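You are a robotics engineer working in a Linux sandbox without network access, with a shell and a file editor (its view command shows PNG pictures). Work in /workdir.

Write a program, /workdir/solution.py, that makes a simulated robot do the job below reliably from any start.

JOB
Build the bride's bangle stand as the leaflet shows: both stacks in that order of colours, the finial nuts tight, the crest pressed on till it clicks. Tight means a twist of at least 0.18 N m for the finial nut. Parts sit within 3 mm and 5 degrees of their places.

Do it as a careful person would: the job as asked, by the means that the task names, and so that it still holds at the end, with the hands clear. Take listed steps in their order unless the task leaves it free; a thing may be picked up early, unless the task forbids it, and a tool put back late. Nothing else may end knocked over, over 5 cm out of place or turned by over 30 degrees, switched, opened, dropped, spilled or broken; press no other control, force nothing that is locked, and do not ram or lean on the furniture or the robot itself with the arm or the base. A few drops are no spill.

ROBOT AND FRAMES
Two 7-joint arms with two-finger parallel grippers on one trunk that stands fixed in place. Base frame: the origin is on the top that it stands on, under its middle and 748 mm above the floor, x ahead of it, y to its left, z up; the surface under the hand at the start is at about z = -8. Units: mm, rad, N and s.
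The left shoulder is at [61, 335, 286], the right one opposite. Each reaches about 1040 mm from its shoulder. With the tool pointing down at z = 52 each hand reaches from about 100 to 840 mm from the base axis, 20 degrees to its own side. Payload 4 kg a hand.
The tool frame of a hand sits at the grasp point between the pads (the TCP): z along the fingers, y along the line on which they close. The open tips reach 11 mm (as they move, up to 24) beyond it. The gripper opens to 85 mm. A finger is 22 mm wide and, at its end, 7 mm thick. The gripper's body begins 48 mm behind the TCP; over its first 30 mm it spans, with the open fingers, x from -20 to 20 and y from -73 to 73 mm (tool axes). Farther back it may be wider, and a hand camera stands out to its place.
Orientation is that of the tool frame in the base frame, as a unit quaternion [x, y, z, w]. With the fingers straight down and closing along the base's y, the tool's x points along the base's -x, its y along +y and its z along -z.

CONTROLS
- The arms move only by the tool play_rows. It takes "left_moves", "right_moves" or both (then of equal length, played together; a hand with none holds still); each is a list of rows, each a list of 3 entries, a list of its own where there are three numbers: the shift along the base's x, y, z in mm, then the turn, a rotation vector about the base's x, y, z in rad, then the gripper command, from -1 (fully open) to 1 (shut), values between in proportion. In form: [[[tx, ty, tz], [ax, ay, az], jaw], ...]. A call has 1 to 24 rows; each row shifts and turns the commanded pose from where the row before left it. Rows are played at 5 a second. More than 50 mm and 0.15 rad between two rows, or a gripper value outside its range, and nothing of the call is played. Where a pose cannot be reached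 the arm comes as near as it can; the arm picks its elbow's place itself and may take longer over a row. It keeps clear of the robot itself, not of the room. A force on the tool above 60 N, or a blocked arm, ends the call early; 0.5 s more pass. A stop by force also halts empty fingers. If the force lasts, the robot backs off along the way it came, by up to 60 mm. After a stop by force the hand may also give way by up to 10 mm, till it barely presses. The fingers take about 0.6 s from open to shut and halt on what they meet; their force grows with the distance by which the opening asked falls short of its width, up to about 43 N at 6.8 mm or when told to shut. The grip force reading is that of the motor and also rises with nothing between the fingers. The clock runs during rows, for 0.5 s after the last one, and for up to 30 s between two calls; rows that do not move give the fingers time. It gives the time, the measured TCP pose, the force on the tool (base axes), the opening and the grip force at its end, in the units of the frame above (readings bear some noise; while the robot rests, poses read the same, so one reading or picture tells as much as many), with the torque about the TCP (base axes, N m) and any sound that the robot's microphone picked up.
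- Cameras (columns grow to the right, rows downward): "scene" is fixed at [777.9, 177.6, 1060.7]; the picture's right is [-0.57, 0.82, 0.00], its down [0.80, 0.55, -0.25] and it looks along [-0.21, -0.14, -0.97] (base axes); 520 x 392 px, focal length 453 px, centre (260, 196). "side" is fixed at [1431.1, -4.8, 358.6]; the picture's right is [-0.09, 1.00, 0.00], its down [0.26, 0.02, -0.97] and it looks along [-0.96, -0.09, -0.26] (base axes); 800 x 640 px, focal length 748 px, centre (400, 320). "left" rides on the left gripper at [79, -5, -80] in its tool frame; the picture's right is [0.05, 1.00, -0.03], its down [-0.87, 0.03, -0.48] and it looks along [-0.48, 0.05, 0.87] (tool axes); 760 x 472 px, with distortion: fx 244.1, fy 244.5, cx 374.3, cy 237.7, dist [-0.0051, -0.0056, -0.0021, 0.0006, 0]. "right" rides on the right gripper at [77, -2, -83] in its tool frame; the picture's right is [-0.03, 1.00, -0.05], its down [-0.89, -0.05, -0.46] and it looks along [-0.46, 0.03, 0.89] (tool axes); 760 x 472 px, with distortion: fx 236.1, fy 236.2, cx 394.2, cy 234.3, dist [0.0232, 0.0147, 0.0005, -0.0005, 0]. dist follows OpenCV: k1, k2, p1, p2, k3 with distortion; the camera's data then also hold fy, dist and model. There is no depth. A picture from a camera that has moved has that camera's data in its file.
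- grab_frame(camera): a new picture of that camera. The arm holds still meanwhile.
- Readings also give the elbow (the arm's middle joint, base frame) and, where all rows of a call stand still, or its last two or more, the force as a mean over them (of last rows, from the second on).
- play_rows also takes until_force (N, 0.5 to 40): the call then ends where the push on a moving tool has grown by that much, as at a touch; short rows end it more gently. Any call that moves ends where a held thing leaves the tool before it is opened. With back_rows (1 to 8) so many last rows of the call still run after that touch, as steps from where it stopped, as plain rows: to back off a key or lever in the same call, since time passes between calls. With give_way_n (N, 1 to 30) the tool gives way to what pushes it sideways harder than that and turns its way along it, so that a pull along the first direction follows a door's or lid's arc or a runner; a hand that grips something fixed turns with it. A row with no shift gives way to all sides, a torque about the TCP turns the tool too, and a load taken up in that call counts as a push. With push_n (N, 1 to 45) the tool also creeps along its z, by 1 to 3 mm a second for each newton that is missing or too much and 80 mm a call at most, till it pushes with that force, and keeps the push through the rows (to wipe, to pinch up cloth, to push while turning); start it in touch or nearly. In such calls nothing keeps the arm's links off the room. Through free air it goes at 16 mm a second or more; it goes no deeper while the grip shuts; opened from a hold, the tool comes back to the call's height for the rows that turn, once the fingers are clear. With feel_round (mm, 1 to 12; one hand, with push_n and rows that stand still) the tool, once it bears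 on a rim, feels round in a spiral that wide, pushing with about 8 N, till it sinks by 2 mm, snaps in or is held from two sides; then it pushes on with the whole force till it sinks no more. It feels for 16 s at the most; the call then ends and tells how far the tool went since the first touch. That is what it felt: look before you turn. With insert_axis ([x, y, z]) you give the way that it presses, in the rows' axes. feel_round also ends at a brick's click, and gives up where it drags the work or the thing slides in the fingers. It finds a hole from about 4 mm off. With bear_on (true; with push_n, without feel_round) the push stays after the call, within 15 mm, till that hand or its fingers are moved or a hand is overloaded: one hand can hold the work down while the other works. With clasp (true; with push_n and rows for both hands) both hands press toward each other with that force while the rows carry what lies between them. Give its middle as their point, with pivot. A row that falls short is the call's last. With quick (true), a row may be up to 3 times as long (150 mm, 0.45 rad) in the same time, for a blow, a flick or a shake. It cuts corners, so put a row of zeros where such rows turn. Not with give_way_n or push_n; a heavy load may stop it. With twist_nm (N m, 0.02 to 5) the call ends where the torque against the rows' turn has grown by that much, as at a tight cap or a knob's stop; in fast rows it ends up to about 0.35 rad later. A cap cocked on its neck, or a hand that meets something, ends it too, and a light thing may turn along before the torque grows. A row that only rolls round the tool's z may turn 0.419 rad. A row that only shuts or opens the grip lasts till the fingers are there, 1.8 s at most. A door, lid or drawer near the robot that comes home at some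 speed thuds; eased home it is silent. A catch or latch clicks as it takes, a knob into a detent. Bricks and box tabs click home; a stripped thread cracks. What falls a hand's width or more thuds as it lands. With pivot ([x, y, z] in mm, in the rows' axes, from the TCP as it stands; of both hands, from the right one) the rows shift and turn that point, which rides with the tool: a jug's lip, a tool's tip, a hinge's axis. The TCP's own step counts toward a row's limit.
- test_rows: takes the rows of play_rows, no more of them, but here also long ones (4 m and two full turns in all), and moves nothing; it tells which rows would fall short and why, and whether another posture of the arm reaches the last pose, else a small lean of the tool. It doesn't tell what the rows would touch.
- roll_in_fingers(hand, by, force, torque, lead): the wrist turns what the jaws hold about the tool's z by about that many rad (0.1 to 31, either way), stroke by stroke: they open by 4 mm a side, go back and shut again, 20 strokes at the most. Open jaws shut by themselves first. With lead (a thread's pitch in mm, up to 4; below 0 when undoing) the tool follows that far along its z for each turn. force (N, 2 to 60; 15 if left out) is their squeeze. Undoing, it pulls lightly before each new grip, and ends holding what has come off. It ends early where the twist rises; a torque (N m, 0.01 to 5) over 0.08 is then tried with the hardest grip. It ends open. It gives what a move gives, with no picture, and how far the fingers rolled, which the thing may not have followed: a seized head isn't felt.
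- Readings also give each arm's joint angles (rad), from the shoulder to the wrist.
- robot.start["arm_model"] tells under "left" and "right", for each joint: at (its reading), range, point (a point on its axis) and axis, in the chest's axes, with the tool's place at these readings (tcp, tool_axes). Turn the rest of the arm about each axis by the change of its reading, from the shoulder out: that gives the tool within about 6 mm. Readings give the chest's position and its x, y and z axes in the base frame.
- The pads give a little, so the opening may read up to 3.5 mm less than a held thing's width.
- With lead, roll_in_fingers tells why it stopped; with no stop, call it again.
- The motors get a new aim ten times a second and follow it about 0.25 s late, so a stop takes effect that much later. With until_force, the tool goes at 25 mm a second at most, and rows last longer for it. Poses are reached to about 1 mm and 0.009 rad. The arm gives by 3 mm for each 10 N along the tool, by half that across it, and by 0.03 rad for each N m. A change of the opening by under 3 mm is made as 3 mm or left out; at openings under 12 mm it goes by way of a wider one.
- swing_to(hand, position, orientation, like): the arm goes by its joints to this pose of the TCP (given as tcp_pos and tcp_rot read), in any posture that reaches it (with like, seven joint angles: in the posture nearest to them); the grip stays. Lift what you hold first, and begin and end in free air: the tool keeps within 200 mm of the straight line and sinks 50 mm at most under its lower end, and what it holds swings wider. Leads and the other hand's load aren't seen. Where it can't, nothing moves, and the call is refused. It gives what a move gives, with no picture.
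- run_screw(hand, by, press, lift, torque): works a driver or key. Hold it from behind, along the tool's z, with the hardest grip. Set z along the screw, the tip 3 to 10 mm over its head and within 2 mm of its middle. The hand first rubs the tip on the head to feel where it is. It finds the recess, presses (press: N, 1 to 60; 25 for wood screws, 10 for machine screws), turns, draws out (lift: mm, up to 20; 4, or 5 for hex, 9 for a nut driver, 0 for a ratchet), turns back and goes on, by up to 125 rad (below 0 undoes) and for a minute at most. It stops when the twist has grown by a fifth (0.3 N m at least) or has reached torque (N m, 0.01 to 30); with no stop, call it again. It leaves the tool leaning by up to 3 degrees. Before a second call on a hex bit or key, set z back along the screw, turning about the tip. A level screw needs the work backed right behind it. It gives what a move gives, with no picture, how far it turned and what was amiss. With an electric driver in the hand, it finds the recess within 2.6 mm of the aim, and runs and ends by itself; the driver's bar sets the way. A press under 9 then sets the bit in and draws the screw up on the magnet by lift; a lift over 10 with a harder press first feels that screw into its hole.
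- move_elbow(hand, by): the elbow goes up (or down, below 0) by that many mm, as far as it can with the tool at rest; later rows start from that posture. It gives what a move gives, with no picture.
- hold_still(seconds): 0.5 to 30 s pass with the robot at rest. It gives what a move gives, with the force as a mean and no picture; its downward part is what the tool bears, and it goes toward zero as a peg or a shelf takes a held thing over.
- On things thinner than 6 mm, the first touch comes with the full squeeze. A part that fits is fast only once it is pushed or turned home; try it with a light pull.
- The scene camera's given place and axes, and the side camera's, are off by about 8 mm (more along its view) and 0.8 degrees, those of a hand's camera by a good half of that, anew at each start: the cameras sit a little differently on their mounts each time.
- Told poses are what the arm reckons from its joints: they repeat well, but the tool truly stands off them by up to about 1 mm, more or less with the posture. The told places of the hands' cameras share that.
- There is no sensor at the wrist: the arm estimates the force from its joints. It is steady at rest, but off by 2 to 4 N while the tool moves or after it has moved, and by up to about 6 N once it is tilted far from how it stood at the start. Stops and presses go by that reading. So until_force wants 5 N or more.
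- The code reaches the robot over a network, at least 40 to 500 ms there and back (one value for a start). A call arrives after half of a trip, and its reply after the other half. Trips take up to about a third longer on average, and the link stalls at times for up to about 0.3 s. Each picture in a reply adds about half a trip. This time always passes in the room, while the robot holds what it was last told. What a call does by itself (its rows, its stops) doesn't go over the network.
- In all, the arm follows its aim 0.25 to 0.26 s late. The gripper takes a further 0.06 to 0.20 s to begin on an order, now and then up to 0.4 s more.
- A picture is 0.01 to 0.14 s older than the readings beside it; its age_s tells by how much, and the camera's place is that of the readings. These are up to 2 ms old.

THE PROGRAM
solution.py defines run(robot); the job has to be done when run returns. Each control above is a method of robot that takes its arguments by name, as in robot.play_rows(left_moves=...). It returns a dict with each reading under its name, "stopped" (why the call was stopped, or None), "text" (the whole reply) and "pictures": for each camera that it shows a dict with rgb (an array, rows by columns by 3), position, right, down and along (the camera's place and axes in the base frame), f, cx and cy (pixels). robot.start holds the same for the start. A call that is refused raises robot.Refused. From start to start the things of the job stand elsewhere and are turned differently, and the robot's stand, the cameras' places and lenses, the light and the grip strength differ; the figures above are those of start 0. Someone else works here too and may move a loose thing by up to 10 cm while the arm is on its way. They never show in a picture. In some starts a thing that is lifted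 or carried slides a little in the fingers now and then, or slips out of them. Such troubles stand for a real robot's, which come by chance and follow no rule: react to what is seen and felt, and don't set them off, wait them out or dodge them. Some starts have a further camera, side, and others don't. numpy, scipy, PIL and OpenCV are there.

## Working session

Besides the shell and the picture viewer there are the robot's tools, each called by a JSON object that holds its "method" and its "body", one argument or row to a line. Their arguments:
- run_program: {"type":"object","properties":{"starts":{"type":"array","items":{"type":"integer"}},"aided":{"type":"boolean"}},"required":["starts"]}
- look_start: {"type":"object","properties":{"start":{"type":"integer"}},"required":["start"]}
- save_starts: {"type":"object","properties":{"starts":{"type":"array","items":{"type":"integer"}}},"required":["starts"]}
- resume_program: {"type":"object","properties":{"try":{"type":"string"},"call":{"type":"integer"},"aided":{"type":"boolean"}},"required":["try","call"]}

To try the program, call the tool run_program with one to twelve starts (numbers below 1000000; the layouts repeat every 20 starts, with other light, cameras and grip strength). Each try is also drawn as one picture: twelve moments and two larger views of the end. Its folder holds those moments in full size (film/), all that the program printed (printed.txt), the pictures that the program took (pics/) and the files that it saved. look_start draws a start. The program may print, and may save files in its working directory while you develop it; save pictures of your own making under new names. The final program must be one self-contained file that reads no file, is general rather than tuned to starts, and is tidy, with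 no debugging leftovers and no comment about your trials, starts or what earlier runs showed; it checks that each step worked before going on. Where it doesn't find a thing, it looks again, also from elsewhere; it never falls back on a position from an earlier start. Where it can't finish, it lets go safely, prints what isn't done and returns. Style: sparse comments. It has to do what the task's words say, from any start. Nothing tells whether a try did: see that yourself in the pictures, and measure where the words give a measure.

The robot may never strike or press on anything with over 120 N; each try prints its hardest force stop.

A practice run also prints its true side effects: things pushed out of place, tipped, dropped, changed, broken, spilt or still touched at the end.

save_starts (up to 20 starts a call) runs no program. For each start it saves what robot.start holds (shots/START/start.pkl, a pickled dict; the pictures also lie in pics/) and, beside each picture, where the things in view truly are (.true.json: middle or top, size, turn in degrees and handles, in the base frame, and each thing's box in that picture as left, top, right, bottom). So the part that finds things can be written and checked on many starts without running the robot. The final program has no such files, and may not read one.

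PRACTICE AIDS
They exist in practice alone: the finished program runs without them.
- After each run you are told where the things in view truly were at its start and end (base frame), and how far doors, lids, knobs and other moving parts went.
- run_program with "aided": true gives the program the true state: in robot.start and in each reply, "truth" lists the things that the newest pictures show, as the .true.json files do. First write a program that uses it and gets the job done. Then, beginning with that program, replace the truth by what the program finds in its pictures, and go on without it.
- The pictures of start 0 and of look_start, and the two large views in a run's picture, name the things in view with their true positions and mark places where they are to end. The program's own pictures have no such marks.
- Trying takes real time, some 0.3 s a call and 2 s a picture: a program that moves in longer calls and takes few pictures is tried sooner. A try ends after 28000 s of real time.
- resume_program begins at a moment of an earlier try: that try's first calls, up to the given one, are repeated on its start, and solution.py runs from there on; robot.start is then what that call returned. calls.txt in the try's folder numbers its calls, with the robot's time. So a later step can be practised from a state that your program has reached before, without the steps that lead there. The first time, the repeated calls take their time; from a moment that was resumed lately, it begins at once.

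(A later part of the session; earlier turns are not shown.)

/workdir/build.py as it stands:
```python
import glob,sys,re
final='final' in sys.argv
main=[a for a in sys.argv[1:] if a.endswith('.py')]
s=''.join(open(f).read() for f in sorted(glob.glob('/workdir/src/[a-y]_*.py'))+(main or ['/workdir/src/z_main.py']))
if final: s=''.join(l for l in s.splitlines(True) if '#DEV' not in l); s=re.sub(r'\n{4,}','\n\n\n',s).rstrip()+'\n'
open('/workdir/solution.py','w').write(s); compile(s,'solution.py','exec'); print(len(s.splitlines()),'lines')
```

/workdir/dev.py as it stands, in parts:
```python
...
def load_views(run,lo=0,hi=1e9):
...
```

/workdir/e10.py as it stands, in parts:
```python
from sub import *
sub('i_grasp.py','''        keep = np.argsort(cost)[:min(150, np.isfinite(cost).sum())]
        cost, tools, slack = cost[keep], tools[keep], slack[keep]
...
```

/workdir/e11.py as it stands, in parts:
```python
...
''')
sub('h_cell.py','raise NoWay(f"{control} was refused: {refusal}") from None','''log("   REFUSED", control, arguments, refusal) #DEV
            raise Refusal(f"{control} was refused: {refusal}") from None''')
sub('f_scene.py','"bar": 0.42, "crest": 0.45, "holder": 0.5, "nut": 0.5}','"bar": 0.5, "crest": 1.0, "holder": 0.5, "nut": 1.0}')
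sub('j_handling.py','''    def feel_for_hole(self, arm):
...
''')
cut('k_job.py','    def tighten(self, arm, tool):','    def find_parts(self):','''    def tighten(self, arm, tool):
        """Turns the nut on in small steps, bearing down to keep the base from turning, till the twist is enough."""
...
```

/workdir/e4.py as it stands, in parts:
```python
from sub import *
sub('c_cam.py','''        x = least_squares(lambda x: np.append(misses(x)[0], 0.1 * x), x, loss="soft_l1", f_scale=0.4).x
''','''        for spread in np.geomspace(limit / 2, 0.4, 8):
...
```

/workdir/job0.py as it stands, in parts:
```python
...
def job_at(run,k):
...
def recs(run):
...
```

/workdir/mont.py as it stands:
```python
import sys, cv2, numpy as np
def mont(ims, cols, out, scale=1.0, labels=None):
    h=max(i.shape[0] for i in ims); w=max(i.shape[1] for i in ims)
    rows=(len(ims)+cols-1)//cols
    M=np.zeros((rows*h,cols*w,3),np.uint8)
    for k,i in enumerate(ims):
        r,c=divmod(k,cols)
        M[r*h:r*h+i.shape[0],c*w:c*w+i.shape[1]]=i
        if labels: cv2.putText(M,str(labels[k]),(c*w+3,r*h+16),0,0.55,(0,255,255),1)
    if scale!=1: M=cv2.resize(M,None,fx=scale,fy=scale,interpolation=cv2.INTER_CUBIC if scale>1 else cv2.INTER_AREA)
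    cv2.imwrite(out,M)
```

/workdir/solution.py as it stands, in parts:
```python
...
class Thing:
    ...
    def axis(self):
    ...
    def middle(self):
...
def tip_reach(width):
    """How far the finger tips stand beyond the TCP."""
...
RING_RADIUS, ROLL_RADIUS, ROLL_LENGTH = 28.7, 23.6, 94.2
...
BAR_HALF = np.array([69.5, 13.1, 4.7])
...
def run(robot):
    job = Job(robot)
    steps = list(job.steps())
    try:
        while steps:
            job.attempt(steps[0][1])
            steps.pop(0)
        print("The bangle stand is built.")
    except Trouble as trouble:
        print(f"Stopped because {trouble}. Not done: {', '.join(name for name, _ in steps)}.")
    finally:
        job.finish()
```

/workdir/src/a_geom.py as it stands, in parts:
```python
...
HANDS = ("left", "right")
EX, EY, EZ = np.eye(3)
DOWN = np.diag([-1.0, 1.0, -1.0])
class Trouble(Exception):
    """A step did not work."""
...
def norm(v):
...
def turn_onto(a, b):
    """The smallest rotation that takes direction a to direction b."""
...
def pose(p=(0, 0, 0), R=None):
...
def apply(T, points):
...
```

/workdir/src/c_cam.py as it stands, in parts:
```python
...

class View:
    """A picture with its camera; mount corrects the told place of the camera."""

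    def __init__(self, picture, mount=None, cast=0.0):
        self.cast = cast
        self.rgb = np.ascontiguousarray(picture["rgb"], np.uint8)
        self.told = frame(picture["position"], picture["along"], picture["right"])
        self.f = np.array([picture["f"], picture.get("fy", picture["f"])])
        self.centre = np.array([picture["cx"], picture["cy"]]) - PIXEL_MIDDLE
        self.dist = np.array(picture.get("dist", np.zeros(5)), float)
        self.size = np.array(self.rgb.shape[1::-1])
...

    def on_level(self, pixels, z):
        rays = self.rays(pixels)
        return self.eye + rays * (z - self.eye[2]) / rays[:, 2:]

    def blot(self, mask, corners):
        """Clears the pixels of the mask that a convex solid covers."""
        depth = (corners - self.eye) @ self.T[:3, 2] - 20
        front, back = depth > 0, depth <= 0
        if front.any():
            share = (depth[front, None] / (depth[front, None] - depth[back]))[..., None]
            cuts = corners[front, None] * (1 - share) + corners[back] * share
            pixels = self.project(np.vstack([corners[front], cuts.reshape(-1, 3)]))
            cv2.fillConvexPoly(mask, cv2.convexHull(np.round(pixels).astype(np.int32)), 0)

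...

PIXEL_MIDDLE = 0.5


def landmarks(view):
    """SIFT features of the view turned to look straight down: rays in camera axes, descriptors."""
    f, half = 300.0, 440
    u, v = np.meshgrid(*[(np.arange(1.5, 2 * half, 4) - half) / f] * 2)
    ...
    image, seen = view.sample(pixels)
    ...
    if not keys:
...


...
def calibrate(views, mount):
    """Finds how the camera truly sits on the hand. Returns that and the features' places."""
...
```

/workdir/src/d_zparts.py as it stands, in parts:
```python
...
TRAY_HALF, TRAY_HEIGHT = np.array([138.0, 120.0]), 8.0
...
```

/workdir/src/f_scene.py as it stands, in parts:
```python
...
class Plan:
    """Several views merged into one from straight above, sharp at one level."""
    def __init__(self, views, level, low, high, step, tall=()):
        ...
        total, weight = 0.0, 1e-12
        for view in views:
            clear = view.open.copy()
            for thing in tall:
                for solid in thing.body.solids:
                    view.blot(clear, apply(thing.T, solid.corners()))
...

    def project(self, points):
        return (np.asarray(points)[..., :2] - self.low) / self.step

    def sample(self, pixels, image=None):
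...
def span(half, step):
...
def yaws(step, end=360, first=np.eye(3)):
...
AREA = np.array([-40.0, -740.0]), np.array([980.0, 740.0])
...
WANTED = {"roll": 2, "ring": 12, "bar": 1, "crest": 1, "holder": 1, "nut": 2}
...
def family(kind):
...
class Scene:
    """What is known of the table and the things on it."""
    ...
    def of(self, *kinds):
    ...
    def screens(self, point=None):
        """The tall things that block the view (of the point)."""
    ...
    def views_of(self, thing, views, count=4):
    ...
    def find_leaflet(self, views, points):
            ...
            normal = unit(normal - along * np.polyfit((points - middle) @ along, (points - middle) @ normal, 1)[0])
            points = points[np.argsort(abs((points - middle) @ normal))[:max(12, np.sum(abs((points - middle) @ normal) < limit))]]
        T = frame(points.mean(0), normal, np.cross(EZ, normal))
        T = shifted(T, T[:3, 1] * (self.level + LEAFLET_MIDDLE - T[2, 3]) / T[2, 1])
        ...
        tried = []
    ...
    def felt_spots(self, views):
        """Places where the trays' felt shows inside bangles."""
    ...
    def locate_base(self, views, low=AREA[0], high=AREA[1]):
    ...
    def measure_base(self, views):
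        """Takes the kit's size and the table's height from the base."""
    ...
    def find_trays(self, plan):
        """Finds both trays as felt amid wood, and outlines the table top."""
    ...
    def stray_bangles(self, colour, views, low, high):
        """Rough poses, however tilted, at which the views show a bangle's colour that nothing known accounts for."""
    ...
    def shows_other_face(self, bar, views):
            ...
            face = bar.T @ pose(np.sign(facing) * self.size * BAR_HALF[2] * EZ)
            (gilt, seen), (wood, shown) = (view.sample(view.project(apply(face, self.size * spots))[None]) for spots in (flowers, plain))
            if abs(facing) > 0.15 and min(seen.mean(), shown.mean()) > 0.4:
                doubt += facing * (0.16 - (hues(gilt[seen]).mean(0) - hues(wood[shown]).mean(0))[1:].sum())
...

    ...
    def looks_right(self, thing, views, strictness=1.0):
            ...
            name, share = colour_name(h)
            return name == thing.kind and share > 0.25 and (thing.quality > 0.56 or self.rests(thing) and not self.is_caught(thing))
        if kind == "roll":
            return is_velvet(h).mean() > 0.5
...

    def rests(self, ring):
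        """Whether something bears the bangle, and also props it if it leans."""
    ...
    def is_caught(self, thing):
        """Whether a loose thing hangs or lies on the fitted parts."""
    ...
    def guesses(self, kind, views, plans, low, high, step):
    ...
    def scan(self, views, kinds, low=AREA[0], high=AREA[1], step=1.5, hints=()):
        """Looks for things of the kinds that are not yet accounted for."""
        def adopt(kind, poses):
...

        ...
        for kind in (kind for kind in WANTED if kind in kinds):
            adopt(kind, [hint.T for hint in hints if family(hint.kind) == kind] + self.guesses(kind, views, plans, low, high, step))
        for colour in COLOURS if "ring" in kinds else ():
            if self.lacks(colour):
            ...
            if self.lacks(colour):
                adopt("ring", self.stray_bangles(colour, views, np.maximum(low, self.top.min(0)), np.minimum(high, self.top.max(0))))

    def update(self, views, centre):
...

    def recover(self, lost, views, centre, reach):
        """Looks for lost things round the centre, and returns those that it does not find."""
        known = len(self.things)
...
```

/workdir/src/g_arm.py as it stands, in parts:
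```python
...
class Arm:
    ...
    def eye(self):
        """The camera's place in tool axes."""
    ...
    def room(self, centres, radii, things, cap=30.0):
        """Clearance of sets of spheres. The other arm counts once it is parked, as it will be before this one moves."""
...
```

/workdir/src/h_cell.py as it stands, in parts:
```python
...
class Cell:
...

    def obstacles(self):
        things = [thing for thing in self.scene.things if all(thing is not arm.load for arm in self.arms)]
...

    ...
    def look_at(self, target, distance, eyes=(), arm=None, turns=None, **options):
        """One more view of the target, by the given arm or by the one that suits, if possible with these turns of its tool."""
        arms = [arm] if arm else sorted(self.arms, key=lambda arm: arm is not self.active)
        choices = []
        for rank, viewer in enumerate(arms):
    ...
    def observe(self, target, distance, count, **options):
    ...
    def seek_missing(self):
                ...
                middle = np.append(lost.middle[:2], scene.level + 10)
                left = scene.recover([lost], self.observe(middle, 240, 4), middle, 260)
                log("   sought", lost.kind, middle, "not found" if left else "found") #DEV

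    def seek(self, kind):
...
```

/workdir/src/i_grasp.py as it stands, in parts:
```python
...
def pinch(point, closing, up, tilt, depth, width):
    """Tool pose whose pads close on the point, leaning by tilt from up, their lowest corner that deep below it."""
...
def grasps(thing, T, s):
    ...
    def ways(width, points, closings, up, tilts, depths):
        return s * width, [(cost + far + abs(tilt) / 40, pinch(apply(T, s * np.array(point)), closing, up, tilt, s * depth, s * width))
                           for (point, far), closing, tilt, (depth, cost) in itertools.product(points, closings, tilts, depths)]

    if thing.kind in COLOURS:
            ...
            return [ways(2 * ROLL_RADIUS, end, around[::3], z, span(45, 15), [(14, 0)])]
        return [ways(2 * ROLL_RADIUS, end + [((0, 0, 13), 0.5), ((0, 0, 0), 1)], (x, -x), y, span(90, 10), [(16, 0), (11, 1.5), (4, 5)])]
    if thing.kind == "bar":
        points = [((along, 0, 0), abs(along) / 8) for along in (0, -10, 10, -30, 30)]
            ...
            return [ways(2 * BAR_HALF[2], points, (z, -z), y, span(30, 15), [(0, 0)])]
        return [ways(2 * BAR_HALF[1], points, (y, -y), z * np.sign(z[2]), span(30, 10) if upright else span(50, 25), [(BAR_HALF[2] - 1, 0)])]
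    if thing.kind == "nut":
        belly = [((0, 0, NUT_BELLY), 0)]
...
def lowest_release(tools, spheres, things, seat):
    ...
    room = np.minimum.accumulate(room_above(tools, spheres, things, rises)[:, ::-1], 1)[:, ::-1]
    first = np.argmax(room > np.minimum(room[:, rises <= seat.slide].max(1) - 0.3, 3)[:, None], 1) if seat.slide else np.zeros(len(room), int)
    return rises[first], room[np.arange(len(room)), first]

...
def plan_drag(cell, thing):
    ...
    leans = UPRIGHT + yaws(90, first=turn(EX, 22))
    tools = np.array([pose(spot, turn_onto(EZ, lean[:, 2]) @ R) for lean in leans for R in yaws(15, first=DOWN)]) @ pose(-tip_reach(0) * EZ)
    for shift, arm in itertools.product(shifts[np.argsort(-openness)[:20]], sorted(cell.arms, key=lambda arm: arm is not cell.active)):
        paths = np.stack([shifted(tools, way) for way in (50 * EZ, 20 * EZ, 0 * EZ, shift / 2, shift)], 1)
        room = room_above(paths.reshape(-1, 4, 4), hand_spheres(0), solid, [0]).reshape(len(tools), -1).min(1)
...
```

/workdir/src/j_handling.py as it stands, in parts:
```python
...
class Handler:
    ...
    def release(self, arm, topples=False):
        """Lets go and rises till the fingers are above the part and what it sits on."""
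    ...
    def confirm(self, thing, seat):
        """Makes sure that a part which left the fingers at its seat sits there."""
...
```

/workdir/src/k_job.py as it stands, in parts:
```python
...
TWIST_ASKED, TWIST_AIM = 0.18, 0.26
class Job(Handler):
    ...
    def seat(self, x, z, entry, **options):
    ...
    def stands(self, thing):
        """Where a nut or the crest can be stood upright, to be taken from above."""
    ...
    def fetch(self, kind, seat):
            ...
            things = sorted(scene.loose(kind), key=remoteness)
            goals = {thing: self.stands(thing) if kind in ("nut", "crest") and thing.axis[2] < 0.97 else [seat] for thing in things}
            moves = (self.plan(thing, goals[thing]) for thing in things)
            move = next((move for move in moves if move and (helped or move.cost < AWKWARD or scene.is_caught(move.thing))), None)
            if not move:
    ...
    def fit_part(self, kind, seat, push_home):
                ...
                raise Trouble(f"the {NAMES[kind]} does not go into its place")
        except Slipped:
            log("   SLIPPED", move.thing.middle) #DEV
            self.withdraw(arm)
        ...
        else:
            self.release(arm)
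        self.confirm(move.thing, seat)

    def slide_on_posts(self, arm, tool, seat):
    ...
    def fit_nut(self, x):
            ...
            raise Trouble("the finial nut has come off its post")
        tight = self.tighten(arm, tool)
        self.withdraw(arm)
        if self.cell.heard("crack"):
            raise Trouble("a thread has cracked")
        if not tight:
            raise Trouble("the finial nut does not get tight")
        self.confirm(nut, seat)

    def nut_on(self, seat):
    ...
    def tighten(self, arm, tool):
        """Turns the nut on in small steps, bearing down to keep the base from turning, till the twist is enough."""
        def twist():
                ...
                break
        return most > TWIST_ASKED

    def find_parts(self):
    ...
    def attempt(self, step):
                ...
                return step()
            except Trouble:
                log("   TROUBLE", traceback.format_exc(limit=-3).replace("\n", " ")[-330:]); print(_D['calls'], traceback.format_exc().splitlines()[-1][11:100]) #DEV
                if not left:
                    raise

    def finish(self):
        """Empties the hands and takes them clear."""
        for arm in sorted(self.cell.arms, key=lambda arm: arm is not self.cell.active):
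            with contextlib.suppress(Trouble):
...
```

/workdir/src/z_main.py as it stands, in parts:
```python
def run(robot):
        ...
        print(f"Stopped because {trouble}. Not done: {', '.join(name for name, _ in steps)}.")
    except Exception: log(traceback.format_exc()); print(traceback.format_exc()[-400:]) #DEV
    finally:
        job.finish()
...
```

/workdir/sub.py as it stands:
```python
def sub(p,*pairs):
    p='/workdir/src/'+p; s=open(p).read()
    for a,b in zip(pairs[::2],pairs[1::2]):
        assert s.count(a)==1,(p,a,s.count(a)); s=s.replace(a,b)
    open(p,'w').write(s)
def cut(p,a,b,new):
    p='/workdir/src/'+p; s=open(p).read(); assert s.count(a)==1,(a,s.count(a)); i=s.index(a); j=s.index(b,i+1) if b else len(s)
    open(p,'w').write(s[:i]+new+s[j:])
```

```bash
cd /workdir && cp -r src bak/src7 && python3 - <<'E'
from sub import *
cut('c_cam.py','    def on_level(','    def blot(','')
sub('c_cam.py','''PIXEL_MIDDLE = 0.5


def landmarks''','def landmarks',
'''cameras

class View:''','''cameras

PIXEL_MIDDLE = 0.5


class View:''',
'''    def project(self, points):''','''    @functools.cached_property
    def marks(self):
        return landmarks(self)

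    def project(self, points):''',
'''    for view in views:
        if not hasattr(view, "marks"):
            view.marks = landmarks(view)
''','')
sub('f_scene.py',
'''            points = points[np.argsort(abs((points - middle) @ normal))[:max(12, np.sum(abs((points - middle) @ normal) < limit))]]
''','''            off = abs((points - middle) @ normal)
            points = points[np.argsort(off)[:max(12, np.sum(off < limit))]]
''',
'''            (gilt, seen), (wood, shown) = (view.sample(view.project(apply(face, self.size * spots))[None]) for spots in (flowers, plain))
''','''            gilt, seen = view.sample(view.project(apply(face, self.size * flowers))[None])
            wood, shown = view.sample(view.project(apply(face, self.size * plain))[None])
''',
'''            return name == thing.kind and share > 0.25 and (thing.quality > 0.56 or self.rests(thing) and not self.is_caught(thing))
''','''            return (name == thing.kind and share > 0.25
                    and (thing.quality > 0.56 or (self.rests(thing) and not self.is_caught(thing))))
''',
'''            adopt(kind, [hint.T for hint in hints if family(hint.kind) == kind] + self.guesses(kind, views, plans, low, high, step))
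''','''            hinted = [hint.T for hint in hints if family(hint.kind) == kind]
            adopt(kind, hinted + self.guesses(kind, views, plans, low, high, step))
''',
'''                adopt("ring", self.stray_bangles(colour, views, np.maximum(low, self.top.min(0)), np.minimum(high, self.top.max(0))))
''','''                on_table = np.maximum(low, self.top.min(0)), np.minimum(high, self.top.max(0))
                adopt("ring", self.stray_bangles(colour, views, *on_table))
''')
cut('f_scene.py','''
    def recover(self, lost''',None,'\n\n')
sub('h_cell.py','''                left = scene.recover([lost], self.observe(middle, 240, 4), middle, 260)
                log("   sought", lost.kind, middle, "not found" if left else "found") #DEV
''','''                _n = len(scene.of(lost.kind)) #DEV
                scene.scan(self.observe(middle, 240, 4), [family(lost.kind)], middle[:2] - 260, middle[:2] + 260, 1.2, [lost])
                log("   sought", lost.kind, middle, "not found" if len(scene.of(lost.kind)) <= _n else "found") #DEV
''')
sub('i_grasp.py',
'''        return s * width, [(cost + far + abs(tilt) / 40, pinch(apply(T, s * np.array(point)), closing, up, tilt, s * depth, s * width))
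                           for (point, far), closing, tilt, (depth, cost) in itertools.product(points, closings, tilts, depths)]
''','''        places = [(apply(T, s * np.array(point)), far) for point, far in points]
        return s * width, [(cost + far + abs(tilt) / 40, pinch(place, closing, up, tilt, s * depth, s * width))
                           for (place, far), closing, tilt, (depth, cost) in itertools.product(places, closings, tilts, depths)]
''',
'''        return [ways(2 * ROLL_RADIUS, end + [((0, 0, 13), 0.5), ((0, 0, 0), 1)], (x, -x), y, span(90, 10), [(16, 0), (11, 1.5), (4, 5)])]
''','''        points = end + [((0, 0, 13), 0.5), ((0, 0, 0), 1)]
        return [ways(2 * ROLL_RADIUS, points, (x, -x), y, span(90, 10), [(16, 0), (11, 1.5), (4, 5)])]
''',
'''        return [ways(2 * BAR_HALF[1], points, (y, -y), z * np.sign(z[2]), span(30, 10) if upright else span(50, 25), [(BAR_HALF[2] - 1, 0)])]
''','''        tilts = span(30, 10) if upright else span(50, 25)
        return [ways(2 * BAR_HALF[1], points, (y, -y), z * np.sign(z[2]), tilts, [(BAR_HALF[2] - 1, 0)])]
''',
'''    tools = np.array([pose(spot, turn_onto(EZ, lean[:, 2]) @ R) for lean in leans for R in yaws(15, first=DOWN)]) @ pose(-tip_reach(0) * EZ)
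    for shift, arm in itertools.product(shifts[np.argsort(-openness)[:20]], sorted(cell.arms, key=lambda arm: arm is not cell.active)):
''','''    tips = np.array([pose(spot, turn_onto(EZ, lean[:, 2]) @ R) for lean in leans for R in yaws(15, first=DOWN)])
    tools = tips @ pose(-tip_reach(0) * EZ)
    for shift, arm in itertools.product(shifts[np.argsort(-openness)[:20]], cell.active_first()):
''')
sub('h_cell.py','''    def obstacles(self):''','''    def active_first(self):
        return sorted(self.arms, key=lambda arm: arm is not self.active)

    def obstacles(self):''',
'''[arm] if arm else sorted(self.arms, key=lambda arm: arm is not self.active)
        choices''','''[arm] if arm else self.active_first()
        choices''')
sub('k_job.py',
'''            goals = {thing: self.stands(thing) if kind in ("nut", "crest") and thing.axis[2] < 0.97 else [seat] for thing in things}
''','''            goals = {thing: self.stands(thing) if kind in ("nut", "crest") and thing.axis[2] < 0.97 else [seat]
                     for thing in things}
''',
'sorted(self.cell.arms, key=lambda arm: arm is not self.cell.active)','self.cell.active_first()',
'''            except Trouble:
                log("   TROUBLE", traceback.format_exc(limit=-3).replace("\\n", " ")[-330:]); print(_D['calls'], traceback.format_exc().splitlines()[-1][11:100]) #DEV
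                if not left:
                    raise
''','''            except Trouble as trouble:
                log("   TROUBLE", traceback.format_exc(limit=-3).replace("\\n", " ")[-330:]); print(_D['calls'], end=" ") #DEV
                if not left:
                    raise
                print(f"Trying again, because {trouble}.")
''')
E
grep -n "\.recover(" src/*.py *.py | grep -v solution.py; tail -5 src/f_scene.py; grep -n "class Slipped" -B12 -A8 src/a_geom.py; ls runs/019_start60; cat runs/019_start6[0-9]/printed.txt | head -60
```

```text
src/f_scene.py:713:        self.missing += self.recover(doubtful, views, centre, 180)
src/k_job.py:242:                    self.recover()
src/k_job.py:256:                    self.recover()
dry.py:38:                if k: job.recover()
t30.py:12:        left=S.recover([Thing(m[2],S.kit[m[2]],pose(mid+100*EZ))],V,mid,260)
t31.py:10:k=len(S.things); left=S.recover([Thing(m[2],S.kit[m[2]],pose(mid+100*EZ))],V,mid,260)
t41.py:17:        k=len(S.things); left=S.recover([Thing(m[2],S.kit[m[2]],pose(mid+100*EZ))],V,mid,260)
                    self.things.remove(thing)
                    doubtful.append(thing)
        self.missing += self.recover(doubtful, views, centre, 180)


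12-from scipy.sparse.csgraph import connected_components
13-from scipy.spatial.transform import Rotation
14-
15-HANDS = ("left", "right")
16-EX, EY, EZ = np.eye(3)
17-DOWN = np.diag([-1.0, 1.0, -1.0])
18-
19-
20-class Trouble(Exception):
21-    """A step did not work."""
22-
23-
24:class Slipped(Trouble):
25-    """A part has left the fingers."""
26-
27-
28-class NoWay(Trouble):
29-    """An arm cannot get to where it is wanted."""
30-
31-
32-class Refusal(NoWay):
calls.txt
ck_0_84.pkl
ck_10_360.pkl
ck_11_387.pkl
ck_12_412.pkl
ck_13_441.pkl
ck_14_494.pkl
ck_15_526.pkl
ck_16_683.pkl
ck_17_862.pkl
ck_1_109.pkl
ck_2_138.pkl
ck_3_160.pkl
ck_4_183.pkl
ck_5_209.pkl
ck_6_257.pkl
ck_7_279.pkl
ck_8_307.pkl
ck_9_332.pkl
film
film.png
log.txt
pics
printed.txt
replies.txt
solution.py
views.pkl
223 Slipped: the red bangle slipped out of the fingers
456 Slipped: the gold bangle slipped out of the fingers
The bangle stand is built.
90 NoWay: no clear way for the right arm
512 Refusal: swing_to was refused: it found no way there; nothing moved
The bangle stand is built.
378 Trouble: the red bangle is not where it was
The bangle stand is built.
The bangle stand is built.
659 Trouble: the fingers did not close on the finial nut
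665 Trouble: the finial nut is not where it was
The bangle stand is built.
152 Slipped: the gold bangle slipped out of the fingers
173 Slipped: the gold bangle slipped out of the fingers
191 Trouble: the gold bangle is not where it was
199 Trouble: the fingers met something beside the gold bangle
204 Trouble: the gold bangle is not where it was
The bangle stand is built.
475 Trouble: there is no room to grasp the finial nut
The bangle stand is built.
230 Trouble: the fingers did not close on the red bangle
236 Trouble: the red bangle is not where it was
510 Slipped: the finial nut slipped out of the fingers
852 Slipped: the crest slipped out of the fingers
The bangle stand is built.
260 Slipped: the white bangle slipped out of the fingers
282 Trouble: the fingers did not close on the white bangle
288 Trouble: the white bangle is not where it was
495 Slipped: the cross bar slipped out of the fingers
550 Slipped: the finial nut slipped out of the fingers
570 Trouble: there is no room to grasp the finial nut
The bangle stand is built.
289 Trouble: the fingers did not close on the white bangle
296 Trouble: the white bangle is not where it was
The bangle stand is built.
```

```bash
cd /workdir && python3 - <<'E'
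from sub import *
old=open('bak/src7/f_scene.py').read()
tail=old[old.index('\n    def recover(self, lost'):]
s=open('src/f_scene.py').read().rstrip('\n')+'\n'
open('src/f_scene.py','w').write(s+tail)
sub('h_cell.py','''                scene.scan(self.observe(middle, 240, 4), [family(lost.kind)], middle[:2] - 260, middle[:2] + 260, 1.2, [lost])
''','''                scene.recover([lost], self.observe(middle, 240, 4), middle, 260)
''')
sub('i_grasp.py','''    first = np.argmax(room > np.minimum(room[:, rises <= seat.slide].max(1) - 0.3, 3)[:, None], 1) if seat.slide else np.zeros(len(room), int)
''','''    enough = np.minimum(room[:, rises <= seat.slide].max(1) - 0.3, 3)
    first = np.argmax(room > enough[:, None], 1)
''')
E
tail -32 src/f_scene.py; sed -n 118,128p src/i_grasp.py; diff -r bak/src7 src | grep -c '^[<>]'
```

```text
            adopt(kind, hinted + self.guesses(kind, views, plans, low, high, step))
        for colour in COLOURS if "ring" in kinds else ():
            if self.lacks(colour):
                adopt("ring", self.caught_bangles(colour, views))
            if self.lacks(colour):
                on_table = np.maximum(low, self.top.min(0)), np.minimum(high, self.top.max(0))
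                adopt("ring", self.stray_bangles(colour, views, *on_table))

    def update(self, views, centre):
        """Refits the loose things round the centre, and looks for those that are not where they were."""
        doubtful = []
        for thing in self.loose(*WANTED):
            seen = self.views_of(thing, views) if norm(thing.middle - centre) < 65 + thing.reach else []
            if len(seen) > 1:
                self.refit(thing, seen, (4, 3, 2, 1.5))
                if not self.looks_right(thing, seen) or thing.quality < GOOD_QUALITY[family(thing.kind)]:
                    self.things.remove(thing)
                    doubtful.append(thing)
        self.missing += self.recover(doubtful, views, centre, 180)

    def recover(self, lost, views, centre, reach):
        """Looks for lost things round the centre, and returns those that it does not find."""
        known = len(self.things)
        self.scan(views, [family(thing.kind) for thing in lost], centre[:2] - reach, centre[:2] + reach, 1.2, lost)
        lost = list(lost)
        for found in self.things[known:]:
            alike = [thing for thing in lost if thing.kind == found.kind]
            if alike:
                lost.remove(min(alike, key=lambda thing: norm(thing.middle - found.middle)))
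        return lost



def lowest_release(tools, spheres, things, seat):
    """How far above each tool pose the hand has to stop, and the room it has from there up."""
    rises = np.append(np.arange(0, seat.slide + 1, 3), np.arange(seat.slide + 12, seat.entry + 12, 12))
    room = np.minimum.accumulate(room_above(tools, spheres, things, rises)[:, ::-1], 1)[:, ::-1]
    enough = np.minimum(room[:, rises <= seat.slide].max(1) - 0.3, 3)
    first = np.argmax(room > enough[:, None], 1)
    return rises[first], room[np.arange(len(room)), first]


def landings(arm, seat, hold, width, things):
71
```

```bash
cd /workdir && python3 - <<'E'
from sub import *
sub('k_job.py','''        except Slipped:
            log("   SLIPPED"''','''        except Slipped as slip:
            log("   SLIPPED"''',
'''                raise
        else:
            self.release(arm)''','''                raise
            print(f"Above its place, {slip}.")
        else:
            self.release(arm)''',
'''        tight = self.tighten(arm, tool)
''','''        twist = self.tighten(arm, tool)
''',
'''        if not tight:
            raise Trouble("the finial nut does not get tight")
        self.confirm(nut, seat)
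''','''        if twist < TWIST_ASKED:
            raise Trouble("the finial nut does not get tight")
        self.confirm(nut, seat)
        print(f"A finial nut is tight at {twist:.2f} N m.")
''',
'''        """Turns the nut on in small steps, bearing down to keep the base from turning, till the twist is enough."""''',
'''        """Turns the nut on in small steps, bearing down to keep the base from turning. Returns the twist reached."""''',
'''        return most > TWIST_ASKED
''','''        return most
''')
sub('z_main.py','''    except Trouble as trouble:
        print(''','''    except Exception as trouble:
        log(traceback.format_exc()); isinstance(trouble, Trouble) or print(traceback.format_exc()[-400:]) #DEV
        print(''','''    except Exception: log(traceback.format_exc()); print(traceback.format_exc()[-400:]) #DEV
''','')
E
python3 build.py && time python3 dry.py start60 start66 2>&1 | tail -8
```

```text
2894 lines
A finial nut is tight at 1.00 N m.
A finial nut is tight at 1.00 N m.
019_start60 [8, 8] {'swing': 9, 'noway': 0} 734 100 []
A finial nut is tight at 1.00 N m.
A finial nut is tight at 1.00 N m.
019_start66 [8, 8] {'swing': 6, 'noway': 0} 743 59 []
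real	2m41.614s
user	3m3.232s
sys	0m5.516s
```

```bash
cd /workdir && cat job0.py | head -30; cat t41.py | head -30; cat last.py; cat exp/stress.py
```

```text
from fake import *
def job_at(run,k):
    S,d=ck(run,k); F=Fake(0); F.start=d['start']; job=Job(F); c=job.cell; c.state.update(d['state']); load_scene(c.scene,d['scene']); job.order=d['order']
    c.active=[a for a in c.arms if a.name==d['active']][0]
    for a,x in zip(c.arms,d['arms']): a.mount,a.cast=x[:2]
    return job,c,c.scene,d
def recs(run):
    f=open(f'/workdir/runs/{run}/views.pkl','rb'); out=[]
    while True:
        try: out.append(pickle.load(f))
        except EOFError: return out
def job_view(run,n=1e9):
    """state at the last view up to call n"""
    k=max(int(os.path.basename(f).split('_')[1]) for f in glob.glob(f'/workdir/runs/{run}/ck_*.pkl') if int(f[:-4].split('_')[-1])<=n)
    job,c,S,d=job_at(run,k); r=[r for r in recs(run) if r['n']<=n][-1]
    S.move_base([T for k,T in r['things'] if k=='base'][0])
    S.things=[t for t in S.things if t not in S.loose(*WANTED)]
    for k,T in r['things']:
        if family(k) in WANTED and not any(t.kind==k and norm(t.p-T[:3,3])<4 for t in S.fitted): S.things.append(Thing(k,S.kit[k],T))
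    return job,c,S
def show(m):
    if not m: return print(None)
    print(m.thing.kind,m.arm.name,'cost %.2f'%m.cost,'slack',m.opening-m.width,'take',m.take[:3,3],m.take[:3,1],'%.0f'%angle(m.take[:3,2],-EZ),'leave',m.leave[:3,3],'%.0f'%angle(m.leave[:3,2],-EZ),'topples',m.seat.topples)
from job0 import *
from dev import _D
import re
_D['f']=open('/dev/null','w')
files=sorted(glob.glob('runs/01[5-9]*/log.txt'))[int(sys.argv[1])::2]
for f in files:
    run=f.split('/')[1]; R=None
    for l in open(f,errors='ignore'):
        m=re.match(r'\[(\d+) .*sought (gold|red|white|green) \[(.*?)\] (.*)',l)
        if not m: continue
        n=int(m[1]); mid=np.array(m[3].split(),float); R=R or recs(run)
        try: job,c,S=job_view(run,n)
        except Exception as e: print(run,n,'skip'); continue
        V=list(load_views(run,n-30,n).values())[-4:]
        before=[t.p for t in S.of(m[2])]; nx=[r for r in R if r['n']>n][:1]
        old=[T[:3,3] for k,T in (nx[0]['things'] if nx else []) if k==m[2] and all(norm(T[:3,3]-p)>1 for p in before)]
        k=len(S.things); left=S.recover([Thing(m[2],S.kit[m[2]],pose(mid+100*EZ))],V,mid,260)
        new=[t for t in S.things[k:] if t.kind==m[2]]
        same=len(old)==len(new) and all(min(norm(t.p-p) for p in old)<4 for t in new)
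        if not same or any(t.quality<0.56 for t in new): print(run,n,m[2],m[4],'SAME' if same else 'DIFF',[p.round() for p in old],[(t.p.round(),t.axis.round(2),round(t.quality,2)) for t in new],flush=True)
from dev import *
import glob,sys
def last(run):
    L=[]; f=open(f'runs/{run}/views.pkl','rb') if os.path.exists(f'runs/{run}/views.pkl') else None
    p=sorted(glob.glob(f'runs/{run}/pics/*.png'),key=lambda s:int(os.path.basename(s).split('_')[0]))[-1]
    im=cv2.imread(p); cv2.putText(im,run,(5,20),0,0.7,(0,255,255),2); return im
ims=[last(R_('start'+r)) for r in sys.argv[1:]]
while len(ims)%2: ims.append(ims[0]*0)
cv2.imwrite('v/a.png',np.vstack([np.hstack(ims[i:i+2]) for i in range(0,len(ims),2)]))

class Dropper:
    def __init__(self, robot):
        self.r = robot; self.start = robot.start; self.Refused = robot.Refused; self.left = 0
        self.rng = np.random.default_rng(int(robot.start['pictures']['left']['rgb'].sum()))
    def __getattr__(self, name): return getattr(self.r, name)
    def play_rows(self, **kw):
        arm = self.job.cell.active
        if arm and arm.load and len(kw) == 1 and self.left and self.rng.random() < (0.12 if arm.load.kind in COLOURS else 0.2):
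            (key, rows), = kw.items(); k = self.rng.integers(len(rows)); jaw = rows[0][2]; wide = 1 - (arm.width + 5) / 42.5
            self.left -= 1
            self.r.play_rows(**{key: (rows[:k] + [[a, b, wide] for a, b, _ in (rows[k:] + [[[0, 0, 0]] * 3] * 3)[:3]])[-24:]})
            r = self.r.play_rows(**{key: [[[0, 0, 0], [0, 0, 0], jaw]]})
            log("DROP", arm.load.kind, r[arm.name + '_tcp_pos'])
            return r
        return self.r.play_rows(**kw)

def run(robot):
    robot = Dropper(Spy(robot))
    job = robot.job = Job(robot)
    whole = job.fit_nut
    def fit_nut(x):
        if x > 0 and robot.start['pictures']['left']['rgb'].sum() % 3 == 0: return whole(x)
        job.fit_part("nut", job.seat(x, BAR_TOP + THREAD_RUN, POST_TOP - BAR_TOP - THREAD_RUN), job.set_on_thread)
    job.fit_nut = fit_nut
    steps = list(job.steps())
    try:
        while steps:
            len(steps) < 19 and job.save(18 - len(steps)); log("==", steps[0][0])
            robot.left = 1 if 'bangle' in steps[0][0] else 2
            for left in range(7, -1, -1):
                try:
                    if left < 7: job.recover()
                    job.cell.seek_missing(); steps[0][1](); break
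                except Trouble as t:
                    log("   TROUBLE", traceback.format_exc(limit=-3).replace("\n", " ")[-330:])
                    if not left: raise
            steps.pop(0)
        print("built")
    except Trouble as trouble:
        print(f"{_D['calls']} Stopped because {trouble}: {steps[0][0]}")
    except Exception: log(traceback.format_exc()); print(traceback.format_exc()[-400:])
    finally:
        job.finish()
    log("END", len(steps), time.process_time(), resource.getrusage(0).ru_maxrss)
```

```bash
cd /workdir && grep -n "def load_views" -A16 dev.py; cat > t43.py <<'E'
from job0 import *
from dev import _D
_D['f']=open('/dev/null','w')
run='019_start63'
job,c,S0,d=job_at(run,0)
R={r['n']:r for r in recs(run)}
V=load_views(run,0,d['call'])
S=Scene([a.chain.shoulder for a in c.arms]); pts=[]; high=[]
for h in HANDS:
    vs=[v for n,v in V.items() if R[n]['hand']==h][:8]
    m,p=calibrate(vs,np.eye(4)); pts.append(p); high+=vs; print(h,calibrate.info[:3])
S.find_leaflet(high,np.vstack(pts)); print(S.leaflet.p,S0.leaflet.p)
S.felt_spots(high)
S.scan(high,['roll']); S.base=S.locate_base(high); S.things.append(S.base); S.measure_base(S.views_of(S.base,high,8))
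S.find_trays(Plan(high,S.level+TRAY_HEIGHT,*AREA,2.0,S.screens()))
views=[]
for h in HANDS:
    vs=[v for n,v in V.items() if R[n]['hand']==h]; calibrate(vs,np.eye(4)); views+=vs
S.measure_base(S.views_of(S.base,views,8)); S.scan(views,WANTED)
for t in S.of(*WANTED): print(t.kind,round(min(norm(t.p-o.p) for o in S0.of(t.kind)),1),end='; ')
E
time python3 t43.py
```

```text
16:def load_views(run,lo=0,hi=1e9):
17-    out={}; f=open(f'/workdir/runs/{run}/views.pkl','rb'); recs=[]
18-    while True:
19-        try: recs.append(pickle.load(f))
20-        except EOFError: break
21-    mounts={r['hand']:r['mount'] for r in recs}; casts={r['hand']:r.get('cast',0) for r in recs}
22-    files=sorted([f for f in glob.glob(f'/workdir/runs/{run}/pics/*.png') if not os.path.basename(f).startswith('000_') and f.endswith(('left.png','right.png'))],key=lambda f:int(os.path.basename(f).split('_')[0]))
23-    for r,f in zip(recs,files):
24-        if not lo<=r['n']<=hi: continue
25-        v=View(pic(f),mounts[r['hand']],casts[r['hand']]); v.hide(r['T'],r['width']); v.rec=r; v.n=r['n']; out[r['n']]=v
26-    return out
27-def facing(v,p,half,k,gamma=.8,up=EZ):
28-    F=frame(p,np.array(p)-v.eye,np.cross(np.array(p)-v.eye,up))
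29-    u,w=np.meshgrid(*[np.arange(-half,half,1/k)]*2)
30-    px=v.project(apply(F,np.stack([u,w,0*u],-1))).astype(np.float32)
31-    return bgr(255*(cv2.remap(v.rgb,px,None,cv2.INTER_CUBIC)/255)**gamma)
32-def ortho(v,F,ur,vr,k,step=10,gamma=.7):
left (array([-0.82, -4.64,  3.01, -0.39,  0.18,  0.65]), 1961, np.float64(0.13151800316472345))
right (array([-1.7 ,  3.16, -1.23,  0.54, -0.32,  2.02]), 1732, np.float64(0.1246344063072389))
[208.89  16.68 126.06] [208.88  16.53 126.  ]
roll 0.2; roll 0.2; white 0.2; white 0.2; gold 0.3; red 0.2; gold 0.0; red 0.1; red 0.1; gold 0.2; red 0.5; gold 0.1; green 0.0; green 0.1; bar 0.1; crest 0.2; holder 0.2; nut 24.1; nut 0.9; 
real	0m36.317s
user	0m40.070s
sys	0m0.903s
```

```bash
cd /workdir && grep -n "def refit" -A34 src/f_scene.py; cat >> t43.py <<'E'
print()
for s in (S,S0):
    for t in s.of('nut'): print(t.p,t.axis,t.middle,t.quality)
for r in recs(run):
    for k,T in r['things']:
        if k=='nut': 
            key=tuple(T[:3,3].round()); 
            if key not in globals().setdefault('seen',set()): seen.add(key); print(r['n'],T[:3,3],T[:3,2])
E
python3 t43.py | tail -22
```

```text
590:    def refit(self, thing, views, reaches):
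591-        """Fits the thing freely, and takes it to stand level if that suits the views as well."""
592-        fit(thing, views, FREEDOM.get(thing.kind, ROUND), self.things, reaches)
593-        if thing.kind == "bar" and self.shows_other_face(thing, views):
594-            thing.T = thing.T @ OTHER_END
595-            fit(thing, views, FREE, self.things, reaches)
596-        if abs(thing.axis[2]) > 0.95:
597-            free = thing.quality, thing.T
598-            thing.T = swung(thing.T, turn_onto(thing.axis, thing.axis * EZ), thing.middle)
599-            fit(thing, views, LEVEL if thing.kind in ("bar", "crest") else SHIFT, self.things, (2, 1.5))
600-            if thing.quality < free[0] - 0.025:
601-                thing.quality, thing.T = free
602-
603-    def shows_other_face(self, bar, views):
604-        """Whether the bar's gilt flowers are on the other face than its pose says."""
605-        flowers = np.concatenate([circle(8) * r + x * EX for x in (-POST_OFFSET / 2, POST_OFFSET / 2) for r in (3, 5, 6.5)])
606-        plain, doubt = grid([-39, -11, 11, 39], span(7, 1.75), [0]), 0.0
607-        for view in views:
608-            facing = unit(view.eye - bar.p) @ bar.axis
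609-            face = bar.T @ pose(np.sign(facing) * self.size * BAR_HALF[2] * EZ)
610-            gilt, seen = view.sample(view.project(apply(face, self.size * flowers))[None])
611-            wood, shown = view.sample(view.project(apply(face, self.size * plain))[None])
612-            if abs(facing) > 0.15 and min(seen.mean(), shown.mean()) > 0.4:
613-                doubt += facing * (0.16 - (hues(gilt[seen]).mean(0) - hues(wood[shown]).mean(0))[1:].sum())
614-        return doubt > 0
615-
616-    def overlaps(self, thing):
617-        solid = [other for other in self.things if other is not thing and other.kind not in GROUND]
618-        ring = thing.kind in COLOURS
619-        inner = thing.middle + (apply(thing.T, thing.body.skin) - thing.middle) * (1.0 if ring else 0.6)
620-        twins = [t for t in self.of(family(thing.kind)) if t is not thing and abs(t.middle[2] - thing.middle[2]) < 9]
621-        return (np.mean(clearance(inner[:, None], 0.0, solid, 5.0) < 0) > 0.2
622-                or any(norm(t.middle - thing.middle) < (45 if ring else 15) for t in twins))
623-
624-    def looks_right(self, thing, views, strictness=1.0):
left (array([-0.82, -4.64,  3.01, -0.39,  0.18,  0.65]), 1961, np.float64(0.13151800316472345))
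right (array([-1.7 ,  3.16, -1.23,  0.54, -0.32,  2.02]), 1732, np.float64(0.1246344063072389))
[208.89  16.68 126.06] [208.88  16.53 126.  ]
roll 0.2; roll 0.2; white 0.2; white 0.2; gold 0.3; red 0.2; gold 0.0; red 0.1; red 0.1; gold 0.2; red 0.5; gold 0.1; green 0.0; green 0.1; bar 0.1; crest 0.2; holder 0.2; nut 24.1; nut 0.9; 
[ 469.79 -119.99   10.7 ] [-0.83 -0.56 -0.  ] [ 455.22 -129.74   10.67] 0.6025997895489433
[422.32 -31.9    8.69] [-0.12  0.98  0.13] [420.2  -14.65  10.92] 0.5745935000841025
[421.67 -32.05   8.04] [-0.08  0.98  0.16] [420.19 -14.76  10.8 ] 0.5586902440996541
[ 459.05 -127.58   -9.54] [ 0. -0.  1.] [ 459.05 -127.58    8.02] 0.5149732205490851
84 [421.67 -32.05   8.04] [-0.08  0.98  0.16]
84 [ 459.05 -127.58   -9.54] [ 0. -0.  1.]
256 [424.32 -29.86   8.39] [-0.07  0.98  0.2 ]
481 [ 467.96 -117.03   10.61] [-0.83 -0.56  0.01]
515 [441.02  84.9  120.3 ] [-0. -0.  1.]
586 [442.06  85.16 115.36] [-0. -0.  1.]
595 [425.56 -30.95  10.3 ] [-0.15  0.99  0.01]
614 [581.38  78.89   2.57] [-0.  1.  0.]
635 [566.32  75.17  -9.04] [-0.  0.  1.]
661 [384.89 170.85 120.33] [0. 0. 1.]
723 [384.76 170.51 115.48] [0. 0. 1.]
798 [442.66  85.15 115.53] [-0. -0.  1.]
798 [385.33 171.25 115.53] [0. 0. 1.]
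```

```bash
cd /workdir && python3 build.py final && cp solution.py bak/final_a.py && awk 'length>130' solution.py | wc -l && grep -n "print(\|open(\|pickle\|log(" solution.py; python3 - <<'E'
import ast,builtins
src=open('/workdir/solution.py').read(); t=ast.parse(src)
names={n.id for n in ast.walk(t) if isinstance(n,ast.Name) and isinstance(n.ctx,ast.Load)}
stored={n.id for n in ast.walk(t) if isinstance(n,ast.Name) and not isinstance(n.ctx,ast.Load)}|{n.name for n in ast.walk(t) if isinstance(n,(ast.FunctionDef,ast.ClassDef,ast.ExceptHandler))}|{a.arg for a in ast.walk(t) if isinstance(a,ast.arg)}|{(a.asname or a.name) for a in ast.walk(t) if isinstance(a,ast.alias)}
attrs={n.attr for n in ast.walk(t) if isinstance(n,ast.Attribute)}
print('undefined',names-stored-set(dir(builtins))); print('unused',stored-names-attrs)
E
df -h /workdir | tail -1
```

```text
2814 lines
0
675:    image = cv2.GaussianBlur(cv2.log(view.rgb.astype(np.float32) + 25), (0, 0), 0.6)
840:            colours, seen = view.sample(maps[..., :2], np.dstack([np.log(view.rgb + np.float32(10)), fade]))
856:    def footprint(self, things, margin):
903:    c = np.log(np.asarray(rgb, np.float32) + 10) - cast
1017:    return np.float32(np.log((np.median(np.concatenate(seen), 0) + 10) / (FELT + 10)))
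1206:                h = hues(icon[0], view.cast if white.max() > 248 else np.log(white + 10))
1214:        rings = plan.sweep(self.kit["red"], UPRIGHT, ~plan.footprint(self.of("leaflet", "robot"), 20), 9, 0.2)
1221:        free = ~plan.footprint(self.of("leaflet", "easel", "robot"), 30)
1276:        beside = from_felt(h[plan.footprint([self.base], 70) & ~plan.footprint([self.base], 20) & (plan.open > 0)])
1282:        top = np.isin(labels, labels[plan.footprint([self.base], 250) & (labels > 0)])
1287:            inside = plan.footprint([tray], 1)
1291:        top |= plan.footprint(self.of("tray", "base"), 40)
1481:            likely = ~plan.footprint([t for t in self.things if t.kind not in GROUND], 3) * (1 - 0.4 * plan.outside(self.top))
2620:            print(f"Above its place, {slip}.")
2686:        print(f"A finial nut is tight at {twist:.2f} N m.")
2785:                print(f"Trying again, because {trouble}.")
2810:        print("The bangle stand is built.")
2812:        print(f"Stopped because {trouble}. Not done: {', '.join(name for name, _ in steps)}.")
undefined set()
unused {None, '_'}
/dev/vda        252G   11G   71G  14% /
```

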